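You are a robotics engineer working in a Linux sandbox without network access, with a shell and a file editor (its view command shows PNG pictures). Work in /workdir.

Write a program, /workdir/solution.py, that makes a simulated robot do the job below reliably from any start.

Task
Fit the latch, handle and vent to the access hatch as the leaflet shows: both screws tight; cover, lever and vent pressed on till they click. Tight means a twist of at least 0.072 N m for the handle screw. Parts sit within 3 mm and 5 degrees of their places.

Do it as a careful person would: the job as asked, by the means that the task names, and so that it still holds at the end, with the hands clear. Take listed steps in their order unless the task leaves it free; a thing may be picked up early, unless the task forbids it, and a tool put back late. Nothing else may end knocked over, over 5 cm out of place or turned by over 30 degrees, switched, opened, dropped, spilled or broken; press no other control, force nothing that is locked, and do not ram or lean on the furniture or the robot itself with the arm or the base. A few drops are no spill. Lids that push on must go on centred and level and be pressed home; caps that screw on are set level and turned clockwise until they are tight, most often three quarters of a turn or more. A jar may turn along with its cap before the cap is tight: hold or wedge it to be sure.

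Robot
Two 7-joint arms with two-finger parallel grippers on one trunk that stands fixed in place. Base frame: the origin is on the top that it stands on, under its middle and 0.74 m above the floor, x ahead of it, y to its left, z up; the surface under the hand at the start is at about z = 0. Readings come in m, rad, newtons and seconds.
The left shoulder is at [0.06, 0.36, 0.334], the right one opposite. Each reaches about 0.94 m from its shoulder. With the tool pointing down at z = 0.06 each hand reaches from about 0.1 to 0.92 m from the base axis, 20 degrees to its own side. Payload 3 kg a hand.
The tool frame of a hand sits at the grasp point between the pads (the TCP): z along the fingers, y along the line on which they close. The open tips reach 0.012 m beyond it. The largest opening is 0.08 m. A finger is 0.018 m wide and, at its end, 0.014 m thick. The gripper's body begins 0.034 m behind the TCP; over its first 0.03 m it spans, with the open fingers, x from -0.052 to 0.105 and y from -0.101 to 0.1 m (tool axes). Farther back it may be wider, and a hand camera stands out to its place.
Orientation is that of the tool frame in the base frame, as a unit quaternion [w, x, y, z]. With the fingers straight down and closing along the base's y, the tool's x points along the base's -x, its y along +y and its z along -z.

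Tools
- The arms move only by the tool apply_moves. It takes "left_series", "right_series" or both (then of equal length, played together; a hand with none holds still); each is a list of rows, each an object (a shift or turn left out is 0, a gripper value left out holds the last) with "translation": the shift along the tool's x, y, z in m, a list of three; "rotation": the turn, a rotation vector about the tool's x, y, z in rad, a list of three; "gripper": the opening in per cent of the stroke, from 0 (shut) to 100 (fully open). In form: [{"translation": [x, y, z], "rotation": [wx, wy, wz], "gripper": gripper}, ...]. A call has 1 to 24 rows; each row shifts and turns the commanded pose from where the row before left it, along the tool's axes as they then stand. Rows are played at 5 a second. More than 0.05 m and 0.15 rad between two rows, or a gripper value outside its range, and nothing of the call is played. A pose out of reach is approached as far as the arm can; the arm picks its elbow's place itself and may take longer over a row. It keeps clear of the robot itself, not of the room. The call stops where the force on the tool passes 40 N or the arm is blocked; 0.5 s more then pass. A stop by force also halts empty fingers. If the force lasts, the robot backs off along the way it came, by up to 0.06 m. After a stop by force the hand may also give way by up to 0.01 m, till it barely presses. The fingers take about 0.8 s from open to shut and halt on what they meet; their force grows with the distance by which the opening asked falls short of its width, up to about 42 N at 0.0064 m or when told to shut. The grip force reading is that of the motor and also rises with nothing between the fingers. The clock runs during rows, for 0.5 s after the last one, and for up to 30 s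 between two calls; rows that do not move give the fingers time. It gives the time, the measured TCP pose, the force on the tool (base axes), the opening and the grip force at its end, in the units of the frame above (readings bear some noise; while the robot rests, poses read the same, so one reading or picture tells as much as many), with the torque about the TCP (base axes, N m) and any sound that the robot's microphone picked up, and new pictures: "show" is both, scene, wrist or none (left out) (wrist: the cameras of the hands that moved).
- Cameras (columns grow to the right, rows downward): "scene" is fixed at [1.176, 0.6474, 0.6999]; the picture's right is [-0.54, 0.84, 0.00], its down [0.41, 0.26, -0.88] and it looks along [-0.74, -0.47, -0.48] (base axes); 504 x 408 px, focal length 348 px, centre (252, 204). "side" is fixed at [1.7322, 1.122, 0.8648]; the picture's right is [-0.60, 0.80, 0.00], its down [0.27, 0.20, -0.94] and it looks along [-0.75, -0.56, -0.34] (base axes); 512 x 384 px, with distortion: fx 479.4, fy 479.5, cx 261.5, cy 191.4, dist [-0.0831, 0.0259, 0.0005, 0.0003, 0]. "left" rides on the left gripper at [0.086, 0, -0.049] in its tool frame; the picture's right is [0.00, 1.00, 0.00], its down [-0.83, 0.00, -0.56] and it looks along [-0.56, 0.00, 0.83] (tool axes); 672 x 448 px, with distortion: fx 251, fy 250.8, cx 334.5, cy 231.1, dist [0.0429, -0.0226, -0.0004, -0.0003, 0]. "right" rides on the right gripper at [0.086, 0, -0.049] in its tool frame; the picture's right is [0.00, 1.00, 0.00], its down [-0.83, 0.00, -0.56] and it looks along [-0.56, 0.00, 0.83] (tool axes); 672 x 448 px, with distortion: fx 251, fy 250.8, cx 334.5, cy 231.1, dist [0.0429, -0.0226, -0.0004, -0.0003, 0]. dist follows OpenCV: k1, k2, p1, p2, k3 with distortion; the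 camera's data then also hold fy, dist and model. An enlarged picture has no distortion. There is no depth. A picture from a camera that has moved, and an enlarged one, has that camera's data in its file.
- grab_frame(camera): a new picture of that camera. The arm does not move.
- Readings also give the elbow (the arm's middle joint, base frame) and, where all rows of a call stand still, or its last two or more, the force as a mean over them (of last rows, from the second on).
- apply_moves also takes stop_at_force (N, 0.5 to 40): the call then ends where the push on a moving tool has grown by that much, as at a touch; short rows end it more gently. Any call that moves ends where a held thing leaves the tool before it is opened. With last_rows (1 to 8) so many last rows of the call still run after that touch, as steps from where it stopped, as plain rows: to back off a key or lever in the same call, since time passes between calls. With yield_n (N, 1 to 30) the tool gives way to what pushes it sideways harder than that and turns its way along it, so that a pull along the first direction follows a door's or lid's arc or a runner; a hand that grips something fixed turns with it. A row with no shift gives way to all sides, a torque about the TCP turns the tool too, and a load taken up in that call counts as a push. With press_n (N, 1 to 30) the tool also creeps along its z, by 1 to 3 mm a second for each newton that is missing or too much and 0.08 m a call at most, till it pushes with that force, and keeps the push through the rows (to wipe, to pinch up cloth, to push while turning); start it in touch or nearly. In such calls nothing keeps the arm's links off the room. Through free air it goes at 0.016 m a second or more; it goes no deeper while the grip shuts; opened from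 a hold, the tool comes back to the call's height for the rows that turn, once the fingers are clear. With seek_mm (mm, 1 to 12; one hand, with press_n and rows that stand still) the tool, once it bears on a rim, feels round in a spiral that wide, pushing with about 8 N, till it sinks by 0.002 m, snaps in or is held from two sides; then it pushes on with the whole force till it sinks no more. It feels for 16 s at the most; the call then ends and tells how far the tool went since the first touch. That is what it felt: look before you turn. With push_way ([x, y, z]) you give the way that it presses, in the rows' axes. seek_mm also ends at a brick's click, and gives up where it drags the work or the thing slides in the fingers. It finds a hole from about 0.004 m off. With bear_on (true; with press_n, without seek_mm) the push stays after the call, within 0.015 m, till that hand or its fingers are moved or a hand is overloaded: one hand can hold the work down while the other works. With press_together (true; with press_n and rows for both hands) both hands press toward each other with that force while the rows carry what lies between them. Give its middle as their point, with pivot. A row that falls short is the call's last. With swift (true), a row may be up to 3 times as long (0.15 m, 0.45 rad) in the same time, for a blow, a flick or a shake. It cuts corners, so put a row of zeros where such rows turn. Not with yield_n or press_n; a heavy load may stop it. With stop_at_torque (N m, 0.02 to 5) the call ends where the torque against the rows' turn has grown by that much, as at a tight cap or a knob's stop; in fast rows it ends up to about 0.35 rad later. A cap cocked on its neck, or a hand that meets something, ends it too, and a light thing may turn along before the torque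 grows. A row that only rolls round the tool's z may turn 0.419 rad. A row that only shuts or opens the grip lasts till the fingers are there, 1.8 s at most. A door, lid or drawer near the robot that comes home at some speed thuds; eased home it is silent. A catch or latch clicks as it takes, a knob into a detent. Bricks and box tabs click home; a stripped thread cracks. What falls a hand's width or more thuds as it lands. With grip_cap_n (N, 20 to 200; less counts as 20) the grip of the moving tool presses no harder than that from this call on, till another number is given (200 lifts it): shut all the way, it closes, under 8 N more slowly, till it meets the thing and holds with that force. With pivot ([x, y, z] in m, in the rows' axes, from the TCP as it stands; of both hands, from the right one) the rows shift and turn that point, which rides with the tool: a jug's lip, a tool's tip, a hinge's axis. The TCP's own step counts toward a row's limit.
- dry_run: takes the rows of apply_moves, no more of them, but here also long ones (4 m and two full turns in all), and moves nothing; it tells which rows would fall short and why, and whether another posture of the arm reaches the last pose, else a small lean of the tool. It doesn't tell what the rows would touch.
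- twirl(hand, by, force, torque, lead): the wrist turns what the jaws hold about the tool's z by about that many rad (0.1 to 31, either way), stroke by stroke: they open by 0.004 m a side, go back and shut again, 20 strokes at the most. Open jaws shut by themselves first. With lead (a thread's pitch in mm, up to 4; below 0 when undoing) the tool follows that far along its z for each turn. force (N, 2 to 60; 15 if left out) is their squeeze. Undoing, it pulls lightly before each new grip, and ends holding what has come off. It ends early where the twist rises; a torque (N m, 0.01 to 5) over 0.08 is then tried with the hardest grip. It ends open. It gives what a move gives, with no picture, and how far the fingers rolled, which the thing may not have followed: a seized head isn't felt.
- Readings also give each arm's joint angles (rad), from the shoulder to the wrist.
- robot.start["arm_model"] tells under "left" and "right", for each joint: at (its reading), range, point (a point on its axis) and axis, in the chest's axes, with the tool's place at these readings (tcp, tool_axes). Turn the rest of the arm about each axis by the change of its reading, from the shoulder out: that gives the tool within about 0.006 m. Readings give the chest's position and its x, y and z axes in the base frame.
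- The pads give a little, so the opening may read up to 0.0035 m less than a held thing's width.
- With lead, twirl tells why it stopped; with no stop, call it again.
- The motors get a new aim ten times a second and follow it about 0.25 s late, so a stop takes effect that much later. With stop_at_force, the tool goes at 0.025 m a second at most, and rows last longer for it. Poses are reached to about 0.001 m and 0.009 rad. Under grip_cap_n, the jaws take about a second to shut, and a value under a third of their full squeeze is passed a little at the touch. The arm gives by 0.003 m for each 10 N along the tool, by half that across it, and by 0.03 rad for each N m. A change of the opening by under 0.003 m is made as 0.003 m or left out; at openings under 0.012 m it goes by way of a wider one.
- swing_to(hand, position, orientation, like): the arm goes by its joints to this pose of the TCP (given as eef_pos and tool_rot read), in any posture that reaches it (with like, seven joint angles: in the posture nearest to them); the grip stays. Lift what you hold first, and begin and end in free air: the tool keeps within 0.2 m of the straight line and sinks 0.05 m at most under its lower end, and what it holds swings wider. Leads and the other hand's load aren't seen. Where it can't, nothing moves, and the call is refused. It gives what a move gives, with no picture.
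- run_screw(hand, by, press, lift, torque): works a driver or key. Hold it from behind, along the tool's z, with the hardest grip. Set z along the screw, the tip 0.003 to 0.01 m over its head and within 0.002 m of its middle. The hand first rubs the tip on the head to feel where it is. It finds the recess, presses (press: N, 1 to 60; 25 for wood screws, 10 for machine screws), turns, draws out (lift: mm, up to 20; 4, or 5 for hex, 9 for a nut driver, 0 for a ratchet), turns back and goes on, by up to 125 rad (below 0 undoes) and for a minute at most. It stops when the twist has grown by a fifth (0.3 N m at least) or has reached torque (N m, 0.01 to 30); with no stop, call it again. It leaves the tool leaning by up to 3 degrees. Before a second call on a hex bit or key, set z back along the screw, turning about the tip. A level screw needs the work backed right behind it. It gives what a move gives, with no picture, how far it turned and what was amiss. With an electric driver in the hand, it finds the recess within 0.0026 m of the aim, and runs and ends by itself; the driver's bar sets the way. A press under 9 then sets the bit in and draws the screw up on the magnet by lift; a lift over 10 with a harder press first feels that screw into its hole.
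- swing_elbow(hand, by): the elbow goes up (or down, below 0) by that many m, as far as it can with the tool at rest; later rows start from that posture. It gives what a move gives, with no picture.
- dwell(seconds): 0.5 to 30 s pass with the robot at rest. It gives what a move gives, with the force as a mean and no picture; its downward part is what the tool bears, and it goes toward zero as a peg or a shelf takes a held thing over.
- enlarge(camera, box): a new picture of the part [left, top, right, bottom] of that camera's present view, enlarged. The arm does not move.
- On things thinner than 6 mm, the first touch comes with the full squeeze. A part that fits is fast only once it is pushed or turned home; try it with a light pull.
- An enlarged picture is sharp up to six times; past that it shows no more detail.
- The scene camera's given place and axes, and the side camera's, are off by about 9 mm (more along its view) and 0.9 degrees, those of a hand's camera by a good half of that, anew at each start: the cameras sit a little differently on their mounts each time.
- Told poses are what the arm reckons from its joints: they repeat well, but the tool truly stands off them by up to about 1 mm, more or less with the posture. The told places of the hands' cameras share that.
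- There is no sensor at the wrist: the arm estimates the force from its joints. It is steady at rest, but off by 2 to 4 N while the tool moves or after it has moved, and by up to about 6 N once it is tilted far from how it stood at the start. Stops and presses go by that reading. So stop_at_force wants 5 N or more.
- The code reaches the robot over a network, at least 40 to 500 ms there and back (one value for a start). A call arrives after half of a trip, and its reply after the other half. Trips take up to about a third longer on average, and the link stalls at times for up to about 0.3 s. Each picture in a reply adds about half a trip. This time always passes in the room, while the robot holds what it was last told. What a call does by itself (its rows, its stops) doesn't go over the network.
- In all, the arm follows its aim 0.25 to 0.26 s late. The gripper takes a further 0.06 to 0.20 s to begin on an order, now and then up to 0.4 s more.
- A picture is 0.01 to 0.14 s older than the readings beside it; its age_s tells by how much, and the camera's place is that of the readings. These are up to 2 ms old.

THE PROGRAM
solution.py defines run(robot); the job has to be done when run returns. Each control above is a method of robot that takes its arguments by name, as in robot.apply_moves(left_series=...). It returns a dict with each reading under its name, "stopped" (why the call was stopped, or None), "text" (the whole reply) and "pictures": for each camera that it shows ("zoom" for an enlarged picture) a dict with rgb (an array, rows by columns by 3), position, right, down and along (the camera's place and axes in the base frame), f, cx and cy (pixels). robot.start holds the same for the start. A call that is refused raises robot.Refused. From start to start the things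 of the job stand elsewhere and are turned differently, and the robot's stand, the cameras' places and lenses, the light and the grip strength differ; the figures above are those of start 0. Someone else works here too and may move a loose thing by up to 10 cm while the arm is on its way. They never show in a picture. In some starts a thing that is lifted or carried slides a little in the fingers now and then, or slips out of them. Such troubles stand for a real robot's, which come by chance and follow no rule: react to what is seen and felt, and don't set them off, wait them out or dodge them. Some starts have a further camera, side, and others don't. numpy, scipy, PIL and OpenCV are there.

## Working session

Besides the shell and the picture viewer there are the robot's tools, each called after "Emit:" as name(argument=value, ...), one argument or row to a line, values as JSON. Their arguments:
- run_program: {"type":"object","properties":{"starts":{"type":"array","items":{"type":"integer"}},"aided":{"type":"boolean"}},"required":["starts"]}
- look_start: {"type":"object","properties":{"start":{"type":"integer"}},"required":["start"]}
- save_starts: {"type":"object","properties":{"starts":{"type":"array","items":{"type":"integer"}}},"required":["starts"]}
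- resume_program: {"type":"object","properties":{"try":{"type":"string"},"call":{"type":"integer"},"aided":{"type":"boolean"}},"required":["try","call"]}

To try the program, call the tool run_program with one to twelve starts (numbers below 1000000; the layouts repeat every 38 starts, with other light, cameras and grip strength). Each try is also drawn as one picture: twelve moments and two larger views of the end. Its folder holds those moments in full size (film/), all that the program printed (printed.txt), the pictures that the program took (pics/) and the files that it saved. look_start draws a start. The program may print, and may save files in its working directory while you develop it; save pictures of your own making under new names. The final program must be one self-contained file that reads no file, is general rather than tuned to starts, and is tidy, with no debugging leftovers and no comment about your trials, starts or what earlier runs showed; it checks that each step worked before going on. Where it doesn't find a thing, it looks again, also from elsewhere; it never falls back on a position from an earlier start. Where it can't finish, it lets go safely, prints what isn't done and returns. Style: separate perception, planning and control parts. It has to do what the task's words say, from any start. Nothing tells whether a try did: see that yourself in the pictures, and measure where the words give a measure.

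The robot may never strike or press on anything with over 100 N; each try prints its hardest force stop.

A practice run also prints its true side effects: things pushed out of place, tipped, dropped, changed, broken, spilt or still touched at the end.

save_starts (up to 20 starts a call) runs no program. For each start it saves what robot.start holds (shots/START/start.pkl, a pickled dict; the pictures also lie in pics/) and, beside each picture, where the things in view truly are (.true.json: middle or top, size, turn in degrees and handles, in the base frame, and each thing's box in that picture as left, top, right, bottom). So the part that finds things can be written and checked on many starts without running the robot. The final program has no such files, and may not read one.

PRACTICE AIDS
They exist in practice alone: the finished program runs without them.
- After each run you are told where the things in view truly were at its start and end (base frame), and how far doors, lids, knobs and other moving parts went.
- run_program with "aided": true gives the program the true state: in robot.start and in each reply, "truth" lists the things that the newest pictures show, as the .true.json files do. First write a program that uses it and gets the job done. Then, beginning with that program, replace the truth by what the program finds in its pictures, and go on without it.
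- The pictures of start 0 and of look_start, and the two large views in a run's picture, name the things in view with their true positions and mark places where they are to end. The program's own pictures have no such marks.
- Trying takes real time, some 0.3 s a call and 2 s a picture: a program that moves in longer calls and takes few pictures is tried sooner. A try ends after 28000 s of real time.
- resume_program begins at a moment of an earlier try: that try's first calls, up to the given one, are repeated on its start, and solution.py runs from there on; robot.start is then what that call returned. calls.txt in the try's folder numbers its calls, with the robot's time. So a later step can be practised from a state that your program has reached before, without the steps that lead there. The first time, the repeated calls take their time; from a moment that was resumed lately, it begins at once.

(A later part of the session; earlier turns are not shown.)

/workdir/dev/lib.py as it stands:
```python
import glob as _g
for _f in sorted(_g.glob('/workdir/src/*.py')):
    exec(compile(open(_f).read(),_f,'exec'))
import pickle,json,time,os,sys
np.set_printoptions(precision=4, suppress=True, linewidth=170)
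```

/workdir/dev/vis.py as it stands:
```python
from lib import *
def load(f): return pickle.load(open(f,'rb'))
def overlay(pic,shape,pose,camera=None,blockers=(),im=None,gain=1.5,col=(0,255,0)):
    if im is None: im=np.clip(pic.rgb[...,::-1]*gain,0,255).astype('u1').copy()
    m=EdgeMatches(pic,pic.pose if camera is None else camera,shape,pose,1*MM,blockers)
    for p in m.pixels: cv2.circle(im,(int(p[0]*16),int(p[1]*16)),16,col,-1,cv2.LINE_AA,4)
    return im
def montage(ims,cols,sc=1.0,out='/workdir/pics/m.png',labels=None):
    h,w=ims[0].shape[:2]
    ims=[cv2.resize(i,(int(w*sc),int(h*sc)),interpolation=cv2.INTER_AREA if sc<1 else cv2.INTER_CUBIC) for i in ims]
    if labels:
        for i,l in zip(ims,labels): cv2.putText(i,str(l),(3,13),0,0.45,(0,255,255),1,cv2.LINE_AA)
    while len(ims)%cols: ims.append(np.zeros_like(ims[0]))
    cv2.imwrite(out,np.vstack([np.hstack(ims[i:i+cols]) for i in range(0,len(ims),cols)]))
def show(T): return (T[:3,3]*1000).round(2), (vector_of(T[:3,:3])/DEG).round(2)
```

```bash
cd /workdir; cat dev/rig.py; cat src/a_geometry.py | head -60; ls dev runs | head -150
```

```text
# dev harness around the real job: logging, overlays, checkpoints
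import lib
from h import *
STATE=dict(k=0,robot=None)
def f1(v): return '['+' '.join('%.1f'%x for x in v)+']'
def dshow(T): a,b=show(T); return f1(a)+f1(b)
import builtins
def both(*a,**k):
    with open('log.txt','a') as o: builtins.print(*a,file=o)
    if a[0].startswith(('Trouble','GAVE','END','Not done','Done')): builtins.print(*(str(x)[:110].replace('Trouble while trying to ','T ') for x in a))
import h
lib.print=h.print=print=both
def log(*a): print('  #%d t%.0f'%(STATE['robot'].n,STATE['robot'].last['t']),*a)
_bf=lib.best_fit
def bf(pictures,shape,poses,sp,reach,blockers,restarts=0,pivot=None,worth="merit"):
    f=_bf(pictures,shape,poses,sp,reach,blockers,restarts,pivot,worth); fr=sys._getframe(1); who=fr.f_code.co_name
    if who=='match': who=fr.f_back.f_code.co_name
    if who=='best_of': who='measure_load'
    if who!='search_part':
        name=[k.name for k in vars(lib).values() if isinstance(k,Kind) and k.shape is shape]; name=name[0] if name else 'plate'; STATE['k']+=1
        mid=apply(poses[0],shape.corners().mean(0)); P=frame(mid,pivot[:3,:3] if who=='measure_load' else None)
        log(f"{STATE['k']} {who} {name} s{f.score:.2f} sh{f.share:.2f} d",dshow(inverse(P)@f.pose@inverse(poses[0])@P))
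        os.makedirs('my',exist_ok=True); ps=f.pictures[-2:]
        cv2.imwrite(f"my/{STATE['k']:03d}_{who}_{name}.jpg",np.hstack([overlay(p,shape,f.pose,f.camera(f.pictures.index(p)),blockers,gain=1.3) for p in ps]))
    return f
lib.best_fit=bf
def wrap_method(cls,name,before=None,after=None):
    f=getattr(cls,name)
    def g(self,*a,**k):
        if before: before(self,*a,**k)
        r=f(self,*a,**k)
        if after: after(self,r,*a,**k)
        return r
    setattr(cls,name,g)
lean=lambda T:np.arccos(min(1,-T[2,2]))/DEG
wrap_method(Handling,'take',lambda s,t,r:log('TAKE',t.name,'lean %.0f'%lean(r.tool),'open %.0f'%(r.opening/MM),'nudged'*r.is_nudged,'tcp',f1(place_of(inverse(r.held))/MM)),lambda s,_,t,r:log('gap %.1f'%(s.hand.opening/MM)))
wrap_method(Handling,'let_go',lambda s,*a:log('LETGO',s.held.name,'lean %.0f'%lean(s.hand.pose),'F',f1(s.hand.force),'at',dshow(inverse(s.world.hatch.pose)@s.hand.pose@s.hand.load[1])))
wrap_method(Handling,'drag_hatch',lambda s,g:log('DRAG',dshow(inverse(s.world.bench)@s.world.hatch.pose),'->',dshow(inverse(s.world.bench)@g)))
wrap_method(Handling,'make_way',lambda s,p,at_seat:log('MAKEWAY',p.name,at_seat))
wrap_method(Handling,'park',lambda s,p,k:log('PARK',p.name))
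wrap_method(Sight,'survey',None,lambda s,_:log('SURVEY',s.hand.side,'mount',dshow(s.hand.mount),'missing',[p.name for p in s.world.parts if p.pose is None]))
def rd(s,r,reply):
    if STATE['robot'] is None: return
    e=' | '.join(l for l in extra(reply).split(' | ') if l and not l.startswith(('stopped','the call','Enlarged','stops so far'))) if 'text' in reply else ''
    if reply.get('stopped') or e and reply is not s.robot.start: log('REPLY',(reply.get('stopped') or '').replace('stopped in ','').replace('the force on the tool changed by as much','touch')[:60],e[:330],'z %.1f'%(s.pose[2,3]/MM),'F',f1(s.force))
wrap_method(Hand,'read',None,rd)
def go(robot,ck=None,upto=None,patch=None):
    robot=Proxy(robot); t0=time.time()
    if ck: job,first,STATE['k']=restore(ck,robot)
    else: job,first=Job(robot),0
    STATE['robot']=robot
    if patch: patch(job)
    for i,(name,step) in list(enumerate(job.steps()))[first:upto]:
        print('STEP',i,name,'real %.0f'%(time.time()-t0))
        if not job.insist(name,step): print('GAVE UP',name); break
        checkpoint(str(i+1),robot,(job,i+1,STATE['k']))
    job.insist('get clear',job.withdraw)
    print('END real %.0f'%(time.time()-t0),'calls',robot.n,'t',robot.last['t'])
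    return job
"""Fits the latch, handle and vent to the access hatch, in the order of the leaflet.

The file has five parts: geometry, models, perception, planning and control, followed by the job.
Lengths are in metres, angles in radians, and poses are 4 x 4 matrices.
"""
import collections
import contextlib
import functools
import itertools
import math
import operator

import cv2
import numpy as np
from scipy import ndimage
from scipy.sparse import csgraph
from scipy.spatial.transform import Rotation

MM = 0.001
DEG = math.pi / 180
EX, EY, EZ = np.eye(3)


# ======================================================================================
# Geometry
# ======================================================================================

def unit(v):
    v = np.asarray(v, float)
    return v / np.maximum(np.linalg.norm(v, axis=-1, keepdims=True), 1e-12)


def skew(v):
    return np.array([[0, -v[2], v[1]], [v[2], 0, -v[0]], [-v[1], v[0], 0]])


def rotations(axis, angles):
    """Rotation matrices about one axis, for an array of angles."""
    k = skew(axis)
    angles = np.asarray(angles, float)[..., None, None]
    return np.eye(3) + np.sin(angles) * k + (1 - np.cos(angles)) * (k @ k)


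def rotation_of(vector):
    angle = float(np.linalg.norm(vector))
    return rotations(np.asarray(vector) / angle, angle) if angle > 1e-12 else np.eye(3)


def vector_of(rotation):
    return Rotation.from_matrix(rotation).as_rotvec()


def frame(position=(0, 0, 0), rotation=None):
    pose = np.eye(4)
    pose[:3, 3] = position
    if rotation is not None:
        pose[:3, :3] = rotation
    return pose


dev:
__pycache__
base.py
collect.py
cpu.log
data.py
dims.py
e1.py
ed.py
exp.py
exp_a.py
h.py
lay.py
lg.py
lib.py
mm.py
o1
o2
rect.py
rig.py
t1.py
t10.py
t11.py
t12.py
t13.py
t14.py
t15.py
t16.py
t17.py
t18.py
t19.py
t2.py
t20.py
t21.py
t22.py
t23.py
t24.py
t25.py
t26.py
t27.py
t28.py
t29.py
t3.py
t30.py
t31.py
t32.py
t33.py
t34.py
t35.py
t36.py
t37.py
t38.py
t39.py
t4.py
t40.py
t41.py
t42.py
t43.py
t44.py
t45.py
t46.py
t47.py
t48.py
t5.py
t6.py
t7.py
t8.py
t9.py
vis.py
x.py

runs:
003_start3
004_start11
005_start12
006_start15
007_start17
008_start12
009_start12
010_start12
011_start12
012_start12
013_start12
014_start12
015_start12
016_start12
017_start12
018_start20
019_start20
020_start38
020_start44
021_start39
021_start40
021_start41
021_start42
021_start43
021_start45
021_start46
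021_start47
021_start48
021_start49
021_start50
021_start51
022_start52
022_start53
022_start54
022_start55
022_start56
022_start57
022_start58
022_start59
022_start60
022_start61
022_start62
022_start63
023_start64
023_start65
023_start66
023_start67
023_start68
023_start69
023_start70
023_start71
023_start72
023_start73
023_start74
023_start75
024_start12
025_start12
026_start1
026_start12
026_start29
026_start9
027_start105
027_start77
027_start85
027_start88
028_start85
029_start84
029_start90
029_start93
030_start105
030_start77
030_start84
030_start88
030_start90
030_start93
031_start84
031_start93
032_start78
```

```bash
cd /workdir; cat dev/h.py; cat dev/lg.py; cat dev/t25.py; cat dev/mm.py; cat dev/ed.py
```

```text
# dev harness: counting proxy, checkpoints, truth conversion
from vis import *
class Proxy:
    def __init__(s,robot,n0=0,verbose=False):
        s._r=robot; s.start=robot.start; s.Refused=robot.Refused; s.n=n0; s.truth={}; s.verbose=verbose; s.last=robot.start; s.note(robot.start)
    def note(s,r):
        for t in r.get('truth') or []:
            k=t['name']
            if k=='handle screw': continue
            s.truth[k]=t
        sc=[t for t in r.get('truth') or [] if t['name']=='handle screw']
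        if sc: s.truth['screws']=sc
    def __getattr__(s,name):
        if name.startswith('_'): raise AttributeError(name)
        f=getattr(s._r,name)
        def call(**k):
            try: r=f(**k)
            except s.Refused as e:
                h=k.get('hand','left'); print('REFUSED',name,{a:np.round(b,3).tolist() if not isinstance(b,str) and a[-6:]!='series' else '' for a,b in k.items()},'from',s.last.get(h+'_joint angles'),s.last.get(h+'_eef_pos'),e); raise
            s.n+=1; s.note(r)
            with open('log.pkl','ab') as o: pickle.dump((s.n,name,k,{a:b for a,b in r.items() if a!='pictures'}),o)
            if 't' in r: s.last=r
            if s.verbose and name not in('enlarge',): print('   #',s.n,name,r.get('t'),r.get('stopped') or '',extra(r))
            return r
        return call
import re
def extra(r):
    L=[l for l in r['text'].split('\n') if not re.match(r'(t:|left_|right_|left joints|right joints|chest|head|truth|stopped)',l.strip()) and l.strip()]
    return ' | '.join(L)[:400]
NAMES=dict(hatch='access hatch',latch='tubular latch',spindle='square spindle',cassette='spring cassette',plate='inner rose plate',cover='rose cover',lever='lever handle',vent='round vent',driver='electric cross screwdriver')
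def tpose(n,t):
    c=t['centre']; y=t['yaw']*DEG
    if n=='hatch': return flat(c[0],c[1],0,y+np.pi)@shift(y=.0045)
    if n=='latch': return flat(c[0],c[1],0,y+np.pi)@shift(y=-.026)
    if n=='spindle': return flat(*c,y)
    if n=='lever': return flat(c[0],c[1],c[2]-.022,y+np.pi/2)@shift(x=-.051)
    if n=='driver': return flat(c[0],c[1],.006,y+np.pi)
    return flat(c[0],c[1],0,y)
def tline(t): return f"{t['name']}: {[round(x*1000) for x in t['centre']]} yaw {t['yaw']} tilt {t['tilt']} z {t['foot_top_z']}" if 'centre' in t and 'yaw' in t else str(t)[:200]
def keep(tag,pic):
    os.makedirs('my',exist_ok=True); pickle.dump(pic,open(f'my/{tag}.pkl','wb'))
    cv2.imwrite(f'my/{tag}.png',np.clip(pic.rgb[...,::-1]*1.4,0,255).astype('u1'))
def checkpoint(tag,robot,state):
    os.makedirs('my',exist_ok=True)
    class P(pickle.Pickler):
        def persistent_id(s,o):
            if o is robot: return 'robot'
            if isinstance(o,Kind): return 'K'+o.name
            if isinstance(o,Seat): return 'S%d'%[x is o for x in SEATS].index(True)
    P(open(f'my/ck_{tag}.pkl','wb')).dump((robot.n,robot.truth,state)); print(' ck',tag,'call',robot.n)
def restore(path,robot):
    import lib
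    class U(pickle.Unpickler):
        def persistent_load(s,p): return robot if p=='robot' else SEATS[int(p[1:])] if p[0]=='S' else getattr(lib,p[1:].upper())
    n,tr,state=U(open(path,'rb')).load(); robot.n=n; robot.truth.update(tr); return state
import json,glob
def zooms(d,m=None):
    out=[]
    for f in sorted(glob.glob(d+'/pics/*_zoom.json')):
        p=Picture(dict(json.load(open(f)),rgb=cv2.imread(f[:-4]+'png')[...,::-1]),m); p.name=os.path.basename(f)[:3]; out.append(p)
    return out
def job_at(d,k):
    class R: start=load('/workdir/shots/%d/start.pkl'%(int(d.split('start')[1])%38)); Refused=Exception
    return restore(d+f'/my/ck_{k}.pkl',Proxy(R))[0]
def zooms_by_call(d,job):
    calls=[int(l.split()[0]) for l in open(d+'/calls.txt') if 'enlarge' in l and l.split()[0].isdigit()]
    F=sorted(glob.glob(d+'/pics/*_zoom.json'),key=lambda f:int(os.path.basename(f).split('_')[0]))
    off=np.median(getattr(job.hand,'camera_shifts',[np.zeros(3)]),0)
    class D(dict):
        def __missing__(s,c):
            f=F[calls.index(c)]; j=json.load(open(f)); j['position']=j['position']-off
            s[c]=Picture(dict(j,rgb=cv2.imread(f[:-4]+'png')[...,::-1]),job.hand.mount); return s[c]
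    return D()
import pickle,sys,numpy as np,glob
d=glob.glob('/workdir/runs/%s*'%sys.argv[1])[0]; a,b=int(sys.argv[2]),int(sys.argv[3]); side=sys.argv[4] if len(sys.argv)>4 else 'left'
f=open(d+'/log.pkl','rb')
while True:
    try: n,name,k,r=pickle.load(f)
    except EOFError: break
    if a<=n<=b and 't' in r and name!='enlarge':
        o={x:y for x,y in k.items() if 'series' not in x and x not in('hand','position','orientation','like')}
        print(n,name[:5],len(k.get(side+'_series',[])),o or '','t%.1f'%r['t'],(np.array(r[side+'_eef_pos'])*1000).round(1).tolist(),'q',np.round(r[side+'_joint angles'],2).tolist() if '-q' in sys.argv else '','F',r[side+'_wrist_force'],'gap %.1f'%(r[side+'_finger_gap']*1000),r.get('stopped') or '')
from data import *
# kinematic rehearsal of the whole job
def bx(w,p): return (apply(inverse(w.bench),p)*1000).round()[:2].astype(int).tolist()
lean=lambda r:'%.0f'%(np.arccos(min(1,-r.tool[2,2]))/DEG)
class Sim:
    def __init__(s,n): s.w,s.L,s.T=full_world(n); s.log=[]; s.w.is_surveyed=True
    def fix(s):
        for p in s.w.parts[4:6]: p.pose=resting_like(s.w,SCREW,p.pose)[0]
    def take(s,part,r):
        s.L.load=(part.kind,r.held); s.L.opening=part.kind and grasps_of(part.kind).widths[r.grasp]-.001; part.pose=None
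    def leave(s,part,r): part.pose=r.tool@r.held; s.L.load=None; s.L.opening=.08
    def park(s,part,keep_out,depth):
        places=list(parking_places(s.w,part,keep_out)); r=plan_fetch(s.L,part,lambda:places)
        if not r: s.log.append(f'[no park {part.name} {len(places)}]'); return False
        s.take(part,r); r=plan_putting(s.L,part,places)[0]; s.leave(part,r); s.log.append(f'park {part.name} {bx(s.w,part.middle)}'); return True
    def move_hatch(s,wishes):
        for path,way,keep in itertools.islice(plan_hatch_move(s.L,wishes),6):
            if all(s.park(p,keep,1) for p in way):
                d=inverse(s.w.bench)@path[-1]; d0=inverse(s.w.bench)@path[0]; s.log.append(f'HATCH {((d-d0)[:2,3]*1000).round()} {wrap(yaw_of(d)-yaw_of(d0))/DEG:.0f}'); s.w.move_hatch(path[-1]); return True
        s.log.append('[no hatch move]'); return False
    def make_way(s,part,seat):
        w=s.w; s.log.append('way:'+part.name); loose=[p for p in w.loose() if p is not part]
        if not best_transfer(seat): accesses,things=[seat_accesses(s.L,part,loose)[0][1]],loose
        else: accesses,things=sources(s.L,part,[w.hatch,*w.riders(),*loose]),[w.hatch,*loose]
        sw=[swept_by(r,part.kind) for r in some_reaches(accesses)]; bl=[blockers_of(x,things) for x in sw]
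        for x,b in sorted(zip(sw,bl),key=lambda o:len(o[1])+2*(w.hatch in o[1]))[:3]:
            if w.hatch in b and len(b)==1: return s.move_hatch([x for x,b in zip(sw,bl) if b==[w.hatch]])
            if b and all(s.park(p,x,1) for p in b if p is not w.hatch): return True
        s.log.append(f'[no way {len(sw)}]'); return False
    def run(s):
        w,L=s.w,s.L
        for part in w.parts:
            for attempt in range(7):
                if not leaves_seats_free(w,w.hatch.pose[None]).all() and not s.move_hatch([]): return False
                seat=Choice(seat_accesses(L,part)); places=functools.cache(lambda:rank_stopovers(L,part,seat)); r=best_transfer(seat) and plan_fetch(L,part,places,seat)
                if not r:
                    if not s.make_way(part,seat): s.log.append('FAIL '+part.name); return False
                    continue
                s.take(part,r); r2=plan_delivery(L,part); r2=r2 and (0,r2)
                if r2 and (difference(r2[1].tool@r2[1].held,seated_like(w,part,r2[1].tool@r2[1].held))[1]>.7 or part.kind is LEVER and not holds_neck(inverse(r2[1].held))):
                    s.leave(part,r2[1]); s.log.append(f'<{lean(r)}/{lean(r2[1])}>'); continue
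                if r2:
                    s.leave(part,r2[1]); part.pose=w.hatch.pose@part.seat.home; part.fitted=True
                    if part.kind in(SCREW,LEVER) or int(lean(r))>20: s.log.append(f'{part.name[:3]}:{lean(r)}/{lean(r2[1])}')
                    if part.kind is SCREW: part.pose=release_pose(w,part)
                    if part.name=='second screw':
                        for p in w.parts[4:6]: p.pose=w.hatch.pose@p.seat.home
                        d=w.driver; tr=best_transfer(Access(L,DRIVER,d.pose,20*MM,[d],-0.08*EZ,wanted=grasps_of(DRIVER).poses[:,2,2]<-0.999))
                        if not tr: s.log.append('FAIL driver')
                    if part.kind in Job.PRESSED:
                        hh,op=Job.PRESSED[part.kind]; top=part.pose@shift(z=hh+.012); sp=L.space(op,[part]); T=[frame(place_of(top),downward(yaw_of(top)+y)) for y in np.arange(12)*30*DEG]
                        o=cheapest(sp,L.joints,[(0,[moved(t,EZ*.05),t]) for t,g in zip(T,sp.hand_gaps([moved(t,EZ*.003) for t in T])) if g>.5*MM],3)
                        if len(o)<3: s.log.append(f'PRESS {part.name} {len(o)}')
                    break
                r2=plan_putting(L,part,places())
                if not r2: s.log.append('FAIL stop '+part.name); return False
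                s.leave(part,r2[0]); s.log.append(f'({part.name[:3]}:{lean(r)}/{lean(r2[0])})')
            else: s.log.append('FAIL loop '+part.name); return False
for n in [int(a) for a in sys.argv[1:]]:
    t0=time.time(); S=Sim(n); S.fix(); S.run(); print(n,*S.log,'%.0fs'%(time.time()-t0),flush=True)
import sys,cv2,numpy as np
# usage: mm.py cols scale files... (keeps aspect; pads)
cols=int(sys.argv[1]); sc=float(sys.argv[2]); ims=[]
for f in sys.argv[3:]:
    i=cv2.imread(f)
    for k in range(0,i.shape[1],672) if i.shape[1]%672==0 else [None]:
        j=i if k is None else i[:,k:k+672]
        j=cv2.resize(j,(int(672*sc),int(448*sc)),interpolation=cv2.INTER_AREA if sc<1 else cv2.INTER_CUBIC)
        cv2.putText(j,f.split('/')[-1][:-4],(4,14),0,0.5,(0,255,255),1); ims.append(j)
while len(ims)%cols: ims.append(np.zeros_like(ims[0]))
cv2.imwrite('/workdir/pics/m.png',np.vstack([np.hstack(ims[i:i+cols]) for i in range(0,len(ims),cols)]))
def sub(f,old,new,count=1):
    p='/workdir/src/'+f+'.py' if '/' not in f else f; s=open(p).read(); assert s.count(old)>=1,(f,old); assert count!=1 or s.count(old)==1,('many',f,old); open(p,'w').write(s.replace(old,new))
def between(f,a,b,new):
    p='/workdir/src/'+f+'.py' if '/' not in f else f; s=open(p).read(); i=s.index(a); j=len(s) if b is None else s.index(b,i+1); open(p,'w').write(s[:i]+new+s[j:])
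```

```bash
cd /workdir; grep -n "screw" runs/032_start83/log.txt | grep -v "measure_load" | head -70
```

```text
76:STEP 5 fit the first screw real 403
77:  #208 t388 44 confirm screw s0.83 sh1.00 d [0.3 -0.3 -0.0][0.1 0.1 2.2]
78:  #208 t388 TAKE first screw lean 1 open 17  tcp [8.9 -0.0 -1.7]
79:  #210 t398 45 glance screw s0.75 sh1.00 d [0.2 -0.0 0.5][0.0 0.0 -0.5]
85:  #219 t415 LETGO first screw lean 1 F [1.9 -0.1 1.3] at [64.9 61.1 60.6][-64.3 -64.4 -72.0]
86:  #226 t424 50 confirm screw s0.78 sh1.00 d [-0.6 -0.2 0.0][0.1 0.0 -0.0]
87:  #226 t424 TAKE first screw lean 46 open 17  tcp [8.7 -0.0 5.6]
88:  #229 t431 51 glance screw s0.66 sh1.00 d [-0.2 0.0 -0.5][0.0 -0.0 -0.7]
100:  #246 t453 LETGO first screw lean 37 F [1.2 0.1 -0.2] at [-81.9 37.8 76.5][0.2 -0.1 -0.1]
102:  #254 t464 63 inspect screw s0.52 sh0.88 d [1.3 -0.5 15.2][0.6 1.2 0.1]
103:  #254 t464 64 inspect screw s0.75 sh0.83 d [2.7 -0.3 11.9][0.6 12.8 0.1]
104:Trouble while trying to fit the first screw: the first screw is 1.3 mm beside its seat, 12.1 mm out of it and 13 degrees askew.
107:  #263 t478 67 inspect screw s0.80 sh0.82 d [2.9 -0.3 11.5][1.0 14.1 0.2]
108:  #268 t484 68 confirm screw s0.53 sh0.24 d [3.8 1.2 -0.1][-0.0 -0.3 2.2]
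109:  #268 t484 69 confirm screw s0.80 sh0.85 d [0.0 -0.0 -0.1][-0.4 -0.0 0.4]
110:  #268 t484 TAKE first screw lean 22 open 17  tcp [0.5 -0.0 5.7]
111:  #270 t488 70 glance screw s0.78 sh0.83 d [0.3 -0.1 0.4][0.0 -0.0 -0.4]
123:  #286 t508 LETGO first screw lean 9 F [1.9 0.1 0.6] at [-81.5 38.3 75.3][-0.2 4.9 0.2]
125:  #294 t519 82 inspect screw s0.52 sh0.76 d [0.8 -0.6 0.1][-1.5 2.0 -0.1]
126:  #294 t519 83 inspect screw s0.55 sh0.74 d [3.0 -1.0 0.2][3.1 4.1 0.2]
128:STEP 6 fit the second screw real 547
131:  #300 t532 84 confirm screw s0.86 sh1.00 d [1.4 -0.7 0.1][0.0 -0.1 -0.6]
132:  #300 t532 TAKE second screw lean 7 open 42 nudged tcp [9.8 -1.3 -7.9]
133:  #302 t546 85 glance screw s0.85 sh1.00 d [0.5 0.2 0.0][-0.0 0.0 -0.1]
140:Trouble while trying to fit the second screw: there is no place to put the second screw down.
142:Trouble while trying to fit the second screw: there is no place to put the second screw down.
146:  #323 t597 LETGO second screw lean 0 F [5.6 -0.9 0.5] at [-77.5 -8.9 66.2][23.3 -82.2 119.6]
147:  #330 t608 92 confirm screw s0.50 sh0.96 d [-0.5 0.1 -0.1][0.0 0.0 5.0]
148:  #330 t608 93 confirm screw s0.46 sh0.98 d [-5.0 -2.0 -4.0][3.1 4.4 3.2]
151:Trouble while trying to fit the second screw: the second screw was not found.
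154:  #402 t724 98 inspect screw s0.49 sh0.62 d [1.5 1.3 -1.1][0.1 -1.2 -0.1]
155:  #402 t724 99 inspect screw s0.47 sh0.68 d [2.3 0.4 -2.1][-7.3 6.8 -0.2]
157:  #406 t729 101 inspect screw s0.62 sh0.62 d [0.7 1.3 -0.8][1.3 -1.3 -0.1]
158:  #406 t729 102 inspect screw s0.58 sh0.65 d [1.7 1.9 -1.1][6.3 -10.1 -0.5]
160:STEP 7 tighten the screws real 772
167:  #423 t753 107 glance screw s0.85 sh0.71 d [-2.5 -0.7 0.1][0.8 -1.0 -0.0]
169:  #426 t755 109 glance screw s0.87 sh0.64 d [0.4 0.0 0.1][0.3 -0.4 0.0]
173:  #437 t793 112 glance screw s0.62 sh0.69 d [-1.3 0.3 -0.0][0.1 -0.0 0.0]
175:  #440 t794 114 glance screw s0.61 sh0.39 d [0.0 -0.4 0.0][0.0 0.3 0.0]
181:Trouble while trying to tighten the screws: the hatch was not found.
188:  #498 t959 124 glance screw s0.64 sh0.71 d [0.7 0.8 0.0][0.0 0.4 0.0]
191:  #501 t960 126 glance screw s0.63 sh0.70 d [-0.1 -0.0 -0.0][0.1 0.4 -0.0]
196:Trouble while trying to tighten the screws: the second screw did not get tight.
199:  #517 t1019 130 inspect screw s0.69 sh0.68 d [-0.8 0.2 -3.1][1.4 5.0 0.5]
200:  #517 t1019 131 inspect screw s0.76 sh0.54 d [0.2 0.3 -3.7][3.1 -2.2 -0.0]
206:  #529 t1041 136 inspect screw s0.74 sh0.53 d [-0.1 -0.0 -3.7][2.8 -0.4 0.2]
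207:  #539 t1056 137 confirm screw s0.69 sh1.00 d [0.8 0.1 -0.2][0.2 0.1 -0.7]
208:  #539 t1056 138 confirm screw s0.77 sh1.00 d [1.1 0.3 -1.6][5.2 2.4 2.0]
209:  #544 t1064 139 confirm screw s0.54 sh1.00 d [0.7 -0.2 0.0][-0.0 0.0 -3.1]
210:  #544 t1064 140 confirm screw s0.56 sh1.00 d [2.0 1.5 -1.4][-0.5 1.4 -0.7]
212:  #572 t1107 TAKE second screw lean 21 open 17  tcp [9.3 0.0 3.9]
213:  #575 t1127 142 glance screw s0.70 sh0.98 d [0.7 0.1 -0.9][0.0 0.0 3.7]
219:  #585 t1143 LETGO second screw lean 29 F [1.7 -2.3 0.1] at [73.3 47.6 60.4][103.3 -27.5 115.7]
220:  #592 t1152 147 confirm screw s0.77 sh1.00 d [-1.0 1.8 0.1][0.1 -0.0 1.0]
221:  #592 t1152 TAKE second screw lean 46 open 17  tcp [8.7 -0.0 5.6]
222:  #595 t1157 148 glance screw s0.85 sh1.00 d [0.2 0.5 -0.1][0.0 -0.0 -0.1]
234:  #612 t1178 LETGO second screw lean 38 F [1.6 -0.6 1.2] at [-42.2 37.9 76.2][-0.1 0.1 30.0]
236:  #620 t1188 160 inspect screw s0.54 sh0.64 d [-0.3 -0.3 -0.7][-2.1 2.0 0.1]
237:  #620 t1188 161 inspect screw s0.75 sh0.77 d [-0.1 0.3 5.3][-1.2 -0.8 0.2]
244:  #636 t1213 166 glance screw s0.82 sh0.87 d [-0.2 0.0 0.0][0.2 0.3 -0.0]
246:  #639 t1215 168 glance screw s0.84 sh0.64 d [-0.1 0.0 0.0][0.3 0.2 -0.0]
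253:  #660 t1276 173 inspect screw s0.78 sh0.78 d [-0.0 0.2 1.0][0.3 0.9 0.5]
255:  #664 t1281 175 inspect screw s0.76 sh0.77 d [-0.3 0.2 0.9][0.1 0.7 0.1]
```

```bash
cd /workdir; grep -h "inspect screw\|glance screw" runs/032_start8[14]/log.txt runs/031_start93/log.txt | cut -c1-120; ls runs/032_start84/my | grep screw | tr '\n' ' '
```

```text
  #171 t343 38 glance screw s0.78 sh1.00 d [0.2 0.2 0.4][-0.0 0.0 -0.1]
  #196 t398 44 glance screw s0.79 sh1.00 d [0.4 0.8 -1.1][0.0 0.0 0.7]
  #221 t437 56 inspect screw s0.82 sh0.79 d [-0.5 0.3 4.6][0.6 -0.2 0.1]
  #266 t568 64 glance screw s0.85 sh1.00 d [-0.3 -0.1 0.0][0.0 -0.0 -0.4]
  #285 t611 70 glance screw s0.79 sh1.00 d [-0.4 0.8 -1.2][0.0 0.0 0.6]
  #309 t649 82 inspect screw s0.83 sh0.79 d [-0.2 0.7 4.9][0.3 0.0 0.0]
  #325 t675 87 glance screw s0.89 sh0.83 d [0.7 0.4 0.0][-0.2 0.1 0.0]
  #328 t677 89 glance screw s0.90 sh0.58 d [-0.3 -0.1 0.0][-0.2 -0.1 0.0]
  #339 t720 92 glance screw s0.80 sh0.77 d [-0.0 -0.7 0.0][0.1 -0.1 0.0]
  #342 t722 94 glance screw s0.84 sh0.60 d [-0.2 -0.1 0.0][0.1 0.1 0.0]
  #362 t783 99 inspect screw s0.87 sh0.57 d [-0.4 0.2 -0.7][1.1 0.3 -0.0]
  #366 t789 101 inspect screw s0.82 sh0.80 d [-0.0 0.4 0.1][-0.1 -0.1 0.0]
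  #163 t255 38 glance screw s0.82 sh1.00 d [0.2 -0.1 -0.3][-0.0 0.0 -0.1]
  #182 t288 44 glance screw s0.86 sh1.00 d [0.4 -0.6 -0.9][-0.0 -0.0 -0.1]
  #206 t317 56 inspect screw s0.66 sh0.78 d [0.9 0.2 2.3][0.9 -1.0 0.1]
  #206 t317 57 inspect screw s0.75 sh0.78 d [0.6 0.3 3.7][2.6 0.9 0.2]
  #218 t342 59 glance screw s0.90 sh1.00 d [-0.5 1.2 0.1][0.0 -0.0 -0.3]
  #239 t375 67 glance screw s0.83 sh0.97 d [1.0 -0.2 -1.4][-0.0 -0.0 0.2]
  #263 t406 79 inspect screw s0.77 sh0.76 d [0.1 0.3 4.4][0.2 0.0 0.1]
  #279 t430 84 glance screw s0.86 sh0.81 d [-0.1 0.1 0.1][-0.7 -0.3 0.0]
  #282 t431 86 glance screw s0.91 sh0.61 d [0.1 -0.1 0.1][-0.8 -0.2 0.0]
  #294 t471 89 glance screw s0.81 sh0.87 d [-0.2 -0.2 0.1][-0.1 -0.1 0.0]
  #297 t472 91 glance screw s0.79 sh0.62 d [0.1 -0.1 0.0][0.2 0.1 0.0]
  #316 t524 96 inspect screw s0.89 sh0.77 d [0.3 0.2 -0.0][-0.1 0.3 0.1]
  #320 t529 98 inspect screw s0.79 sh0.78 d [0.3 0.4 -0.1][-0.0 -0.3 0.0]
  #168 t296 38 glance screw s0.87 sh1.00 d [-0.0 0.0 0.4][0.0 -0.0 -0.1]
  #188 t328 44 glance screw s0.89 sh1.00 d [0.7 0.7 -0.3][-0.0 0.0 -0.2]
  #219 t372 60 inspect screw s0.65 sh0.78 d [-0.0 -0.4 1.5][2.0 -2.3 -0.0]
  #219 t372 61 inspect screw s0.75 sh0.70 d [1.1 1.1 3.6][10.3 -12.1 -0.1]
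  #252 t418 69 inspect screw s0.79 sh0.73 d [1.6 0.8 5.2][9.6 -10.4 0.1]
  #258 t429 72 glance screw s0.69 sh0.85 d [-0.1 0.1 0.3][0.0 -0.0 0.3]
  #281 t458 84 inspect screw s0.75 sh0.79 d [-0.1 0.5 3.2][3.8 1.8 0.2]
  #288 t480 86 glance screw s0.77 sh1.00 d [0.2 -0.2 0.5][0.0 -0.0 0.7]
  #309 t520 92 glance screw s0.79 sh1.00 d [1.2 0.4 -0.4][0.0 -0.0 0.8]
  #333 t551 104 inspect screw s0.75 sh0.79 d [0.1 0.4 4.6][0.6 0.2 0.0]
  #349 t573 109 glance screw s0.75 sh0.76 d [-0.9 -0.2 0.1][-0.9 -0.9 -0.0]
  #352 t574 111 glance screw s0.76 sh0.64 d [0.3 -0.3 0.0][-1.1 -0.8 -0.0]
  #359 t607 113 glance screw s0.70 sh0.82 d [-0.3 -0.5 0.1][0.0 -0.3 -0.0]
  #362 t608 115 glance screw s0.71 sh0.63 d [-0.1 0.2 0.0][-0.1 -0.2 -0.0]
  #378 t653 119 inspect screw s0.83 sh0.80 d [-0.2 0.2 -0.1][-0.7 -0.5 0.0]
  #382 t658 121 inspect screw s0.81 sh0.80 d [0.0 0.2 0.2][0.2 -0.5 -0.1]
037_confirm_screw.jpg 038_glance_screw.jpg 039_measure_load_screw.jpg 040_measure_load_screw.jpg 041_measure_load_screw.jpg 042_measure_load_screw.jpg 043_confirm_screw.jpg 044_glance_screw.jpg 045_measure_load_screw.jpg 046_measure_load_screw.jpg 047_measure_load_screw.jpg 048_measure_load_screw.jpg 050_measure_load_screw.jpg 051_measure_load_screw.jpg 053_measure_load_screw.jpg 054_measure_load_screw.jpg 056_inspect_screw.jpg 057_inspect_screw.jpg 058_confirm_screw.jpg 059_glance_screw.jpg 060_measure_load_screw.jpg 061_measure_load_screw.jpg 062_measure_load_screw.jpg 063_measure_load_screw.jpg 064_measure_load_screw.jpg 065_measure_load_screw.jpg 066_confirm_screw.jpg 067_glance_screw.jpg 068_measure_load_screw.jpg 069_measure_load_screw.jpg 070_measure_load_screw.jpg 071_measure_load_screw.jpg 073_measure_load_screw.jpg 074_measure_load_screw.jpg 076_measure_load_screw.jpg 077_measure_load_screw.jpg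 079_inspect_screw.jpg 084_glance_screw.jpg 086_glance_screw.jpg 089_glance_screw.jpg 091_glance_screw.jpg 096_inspect_screw.jpg 098_inspect_screw.jpg 
```

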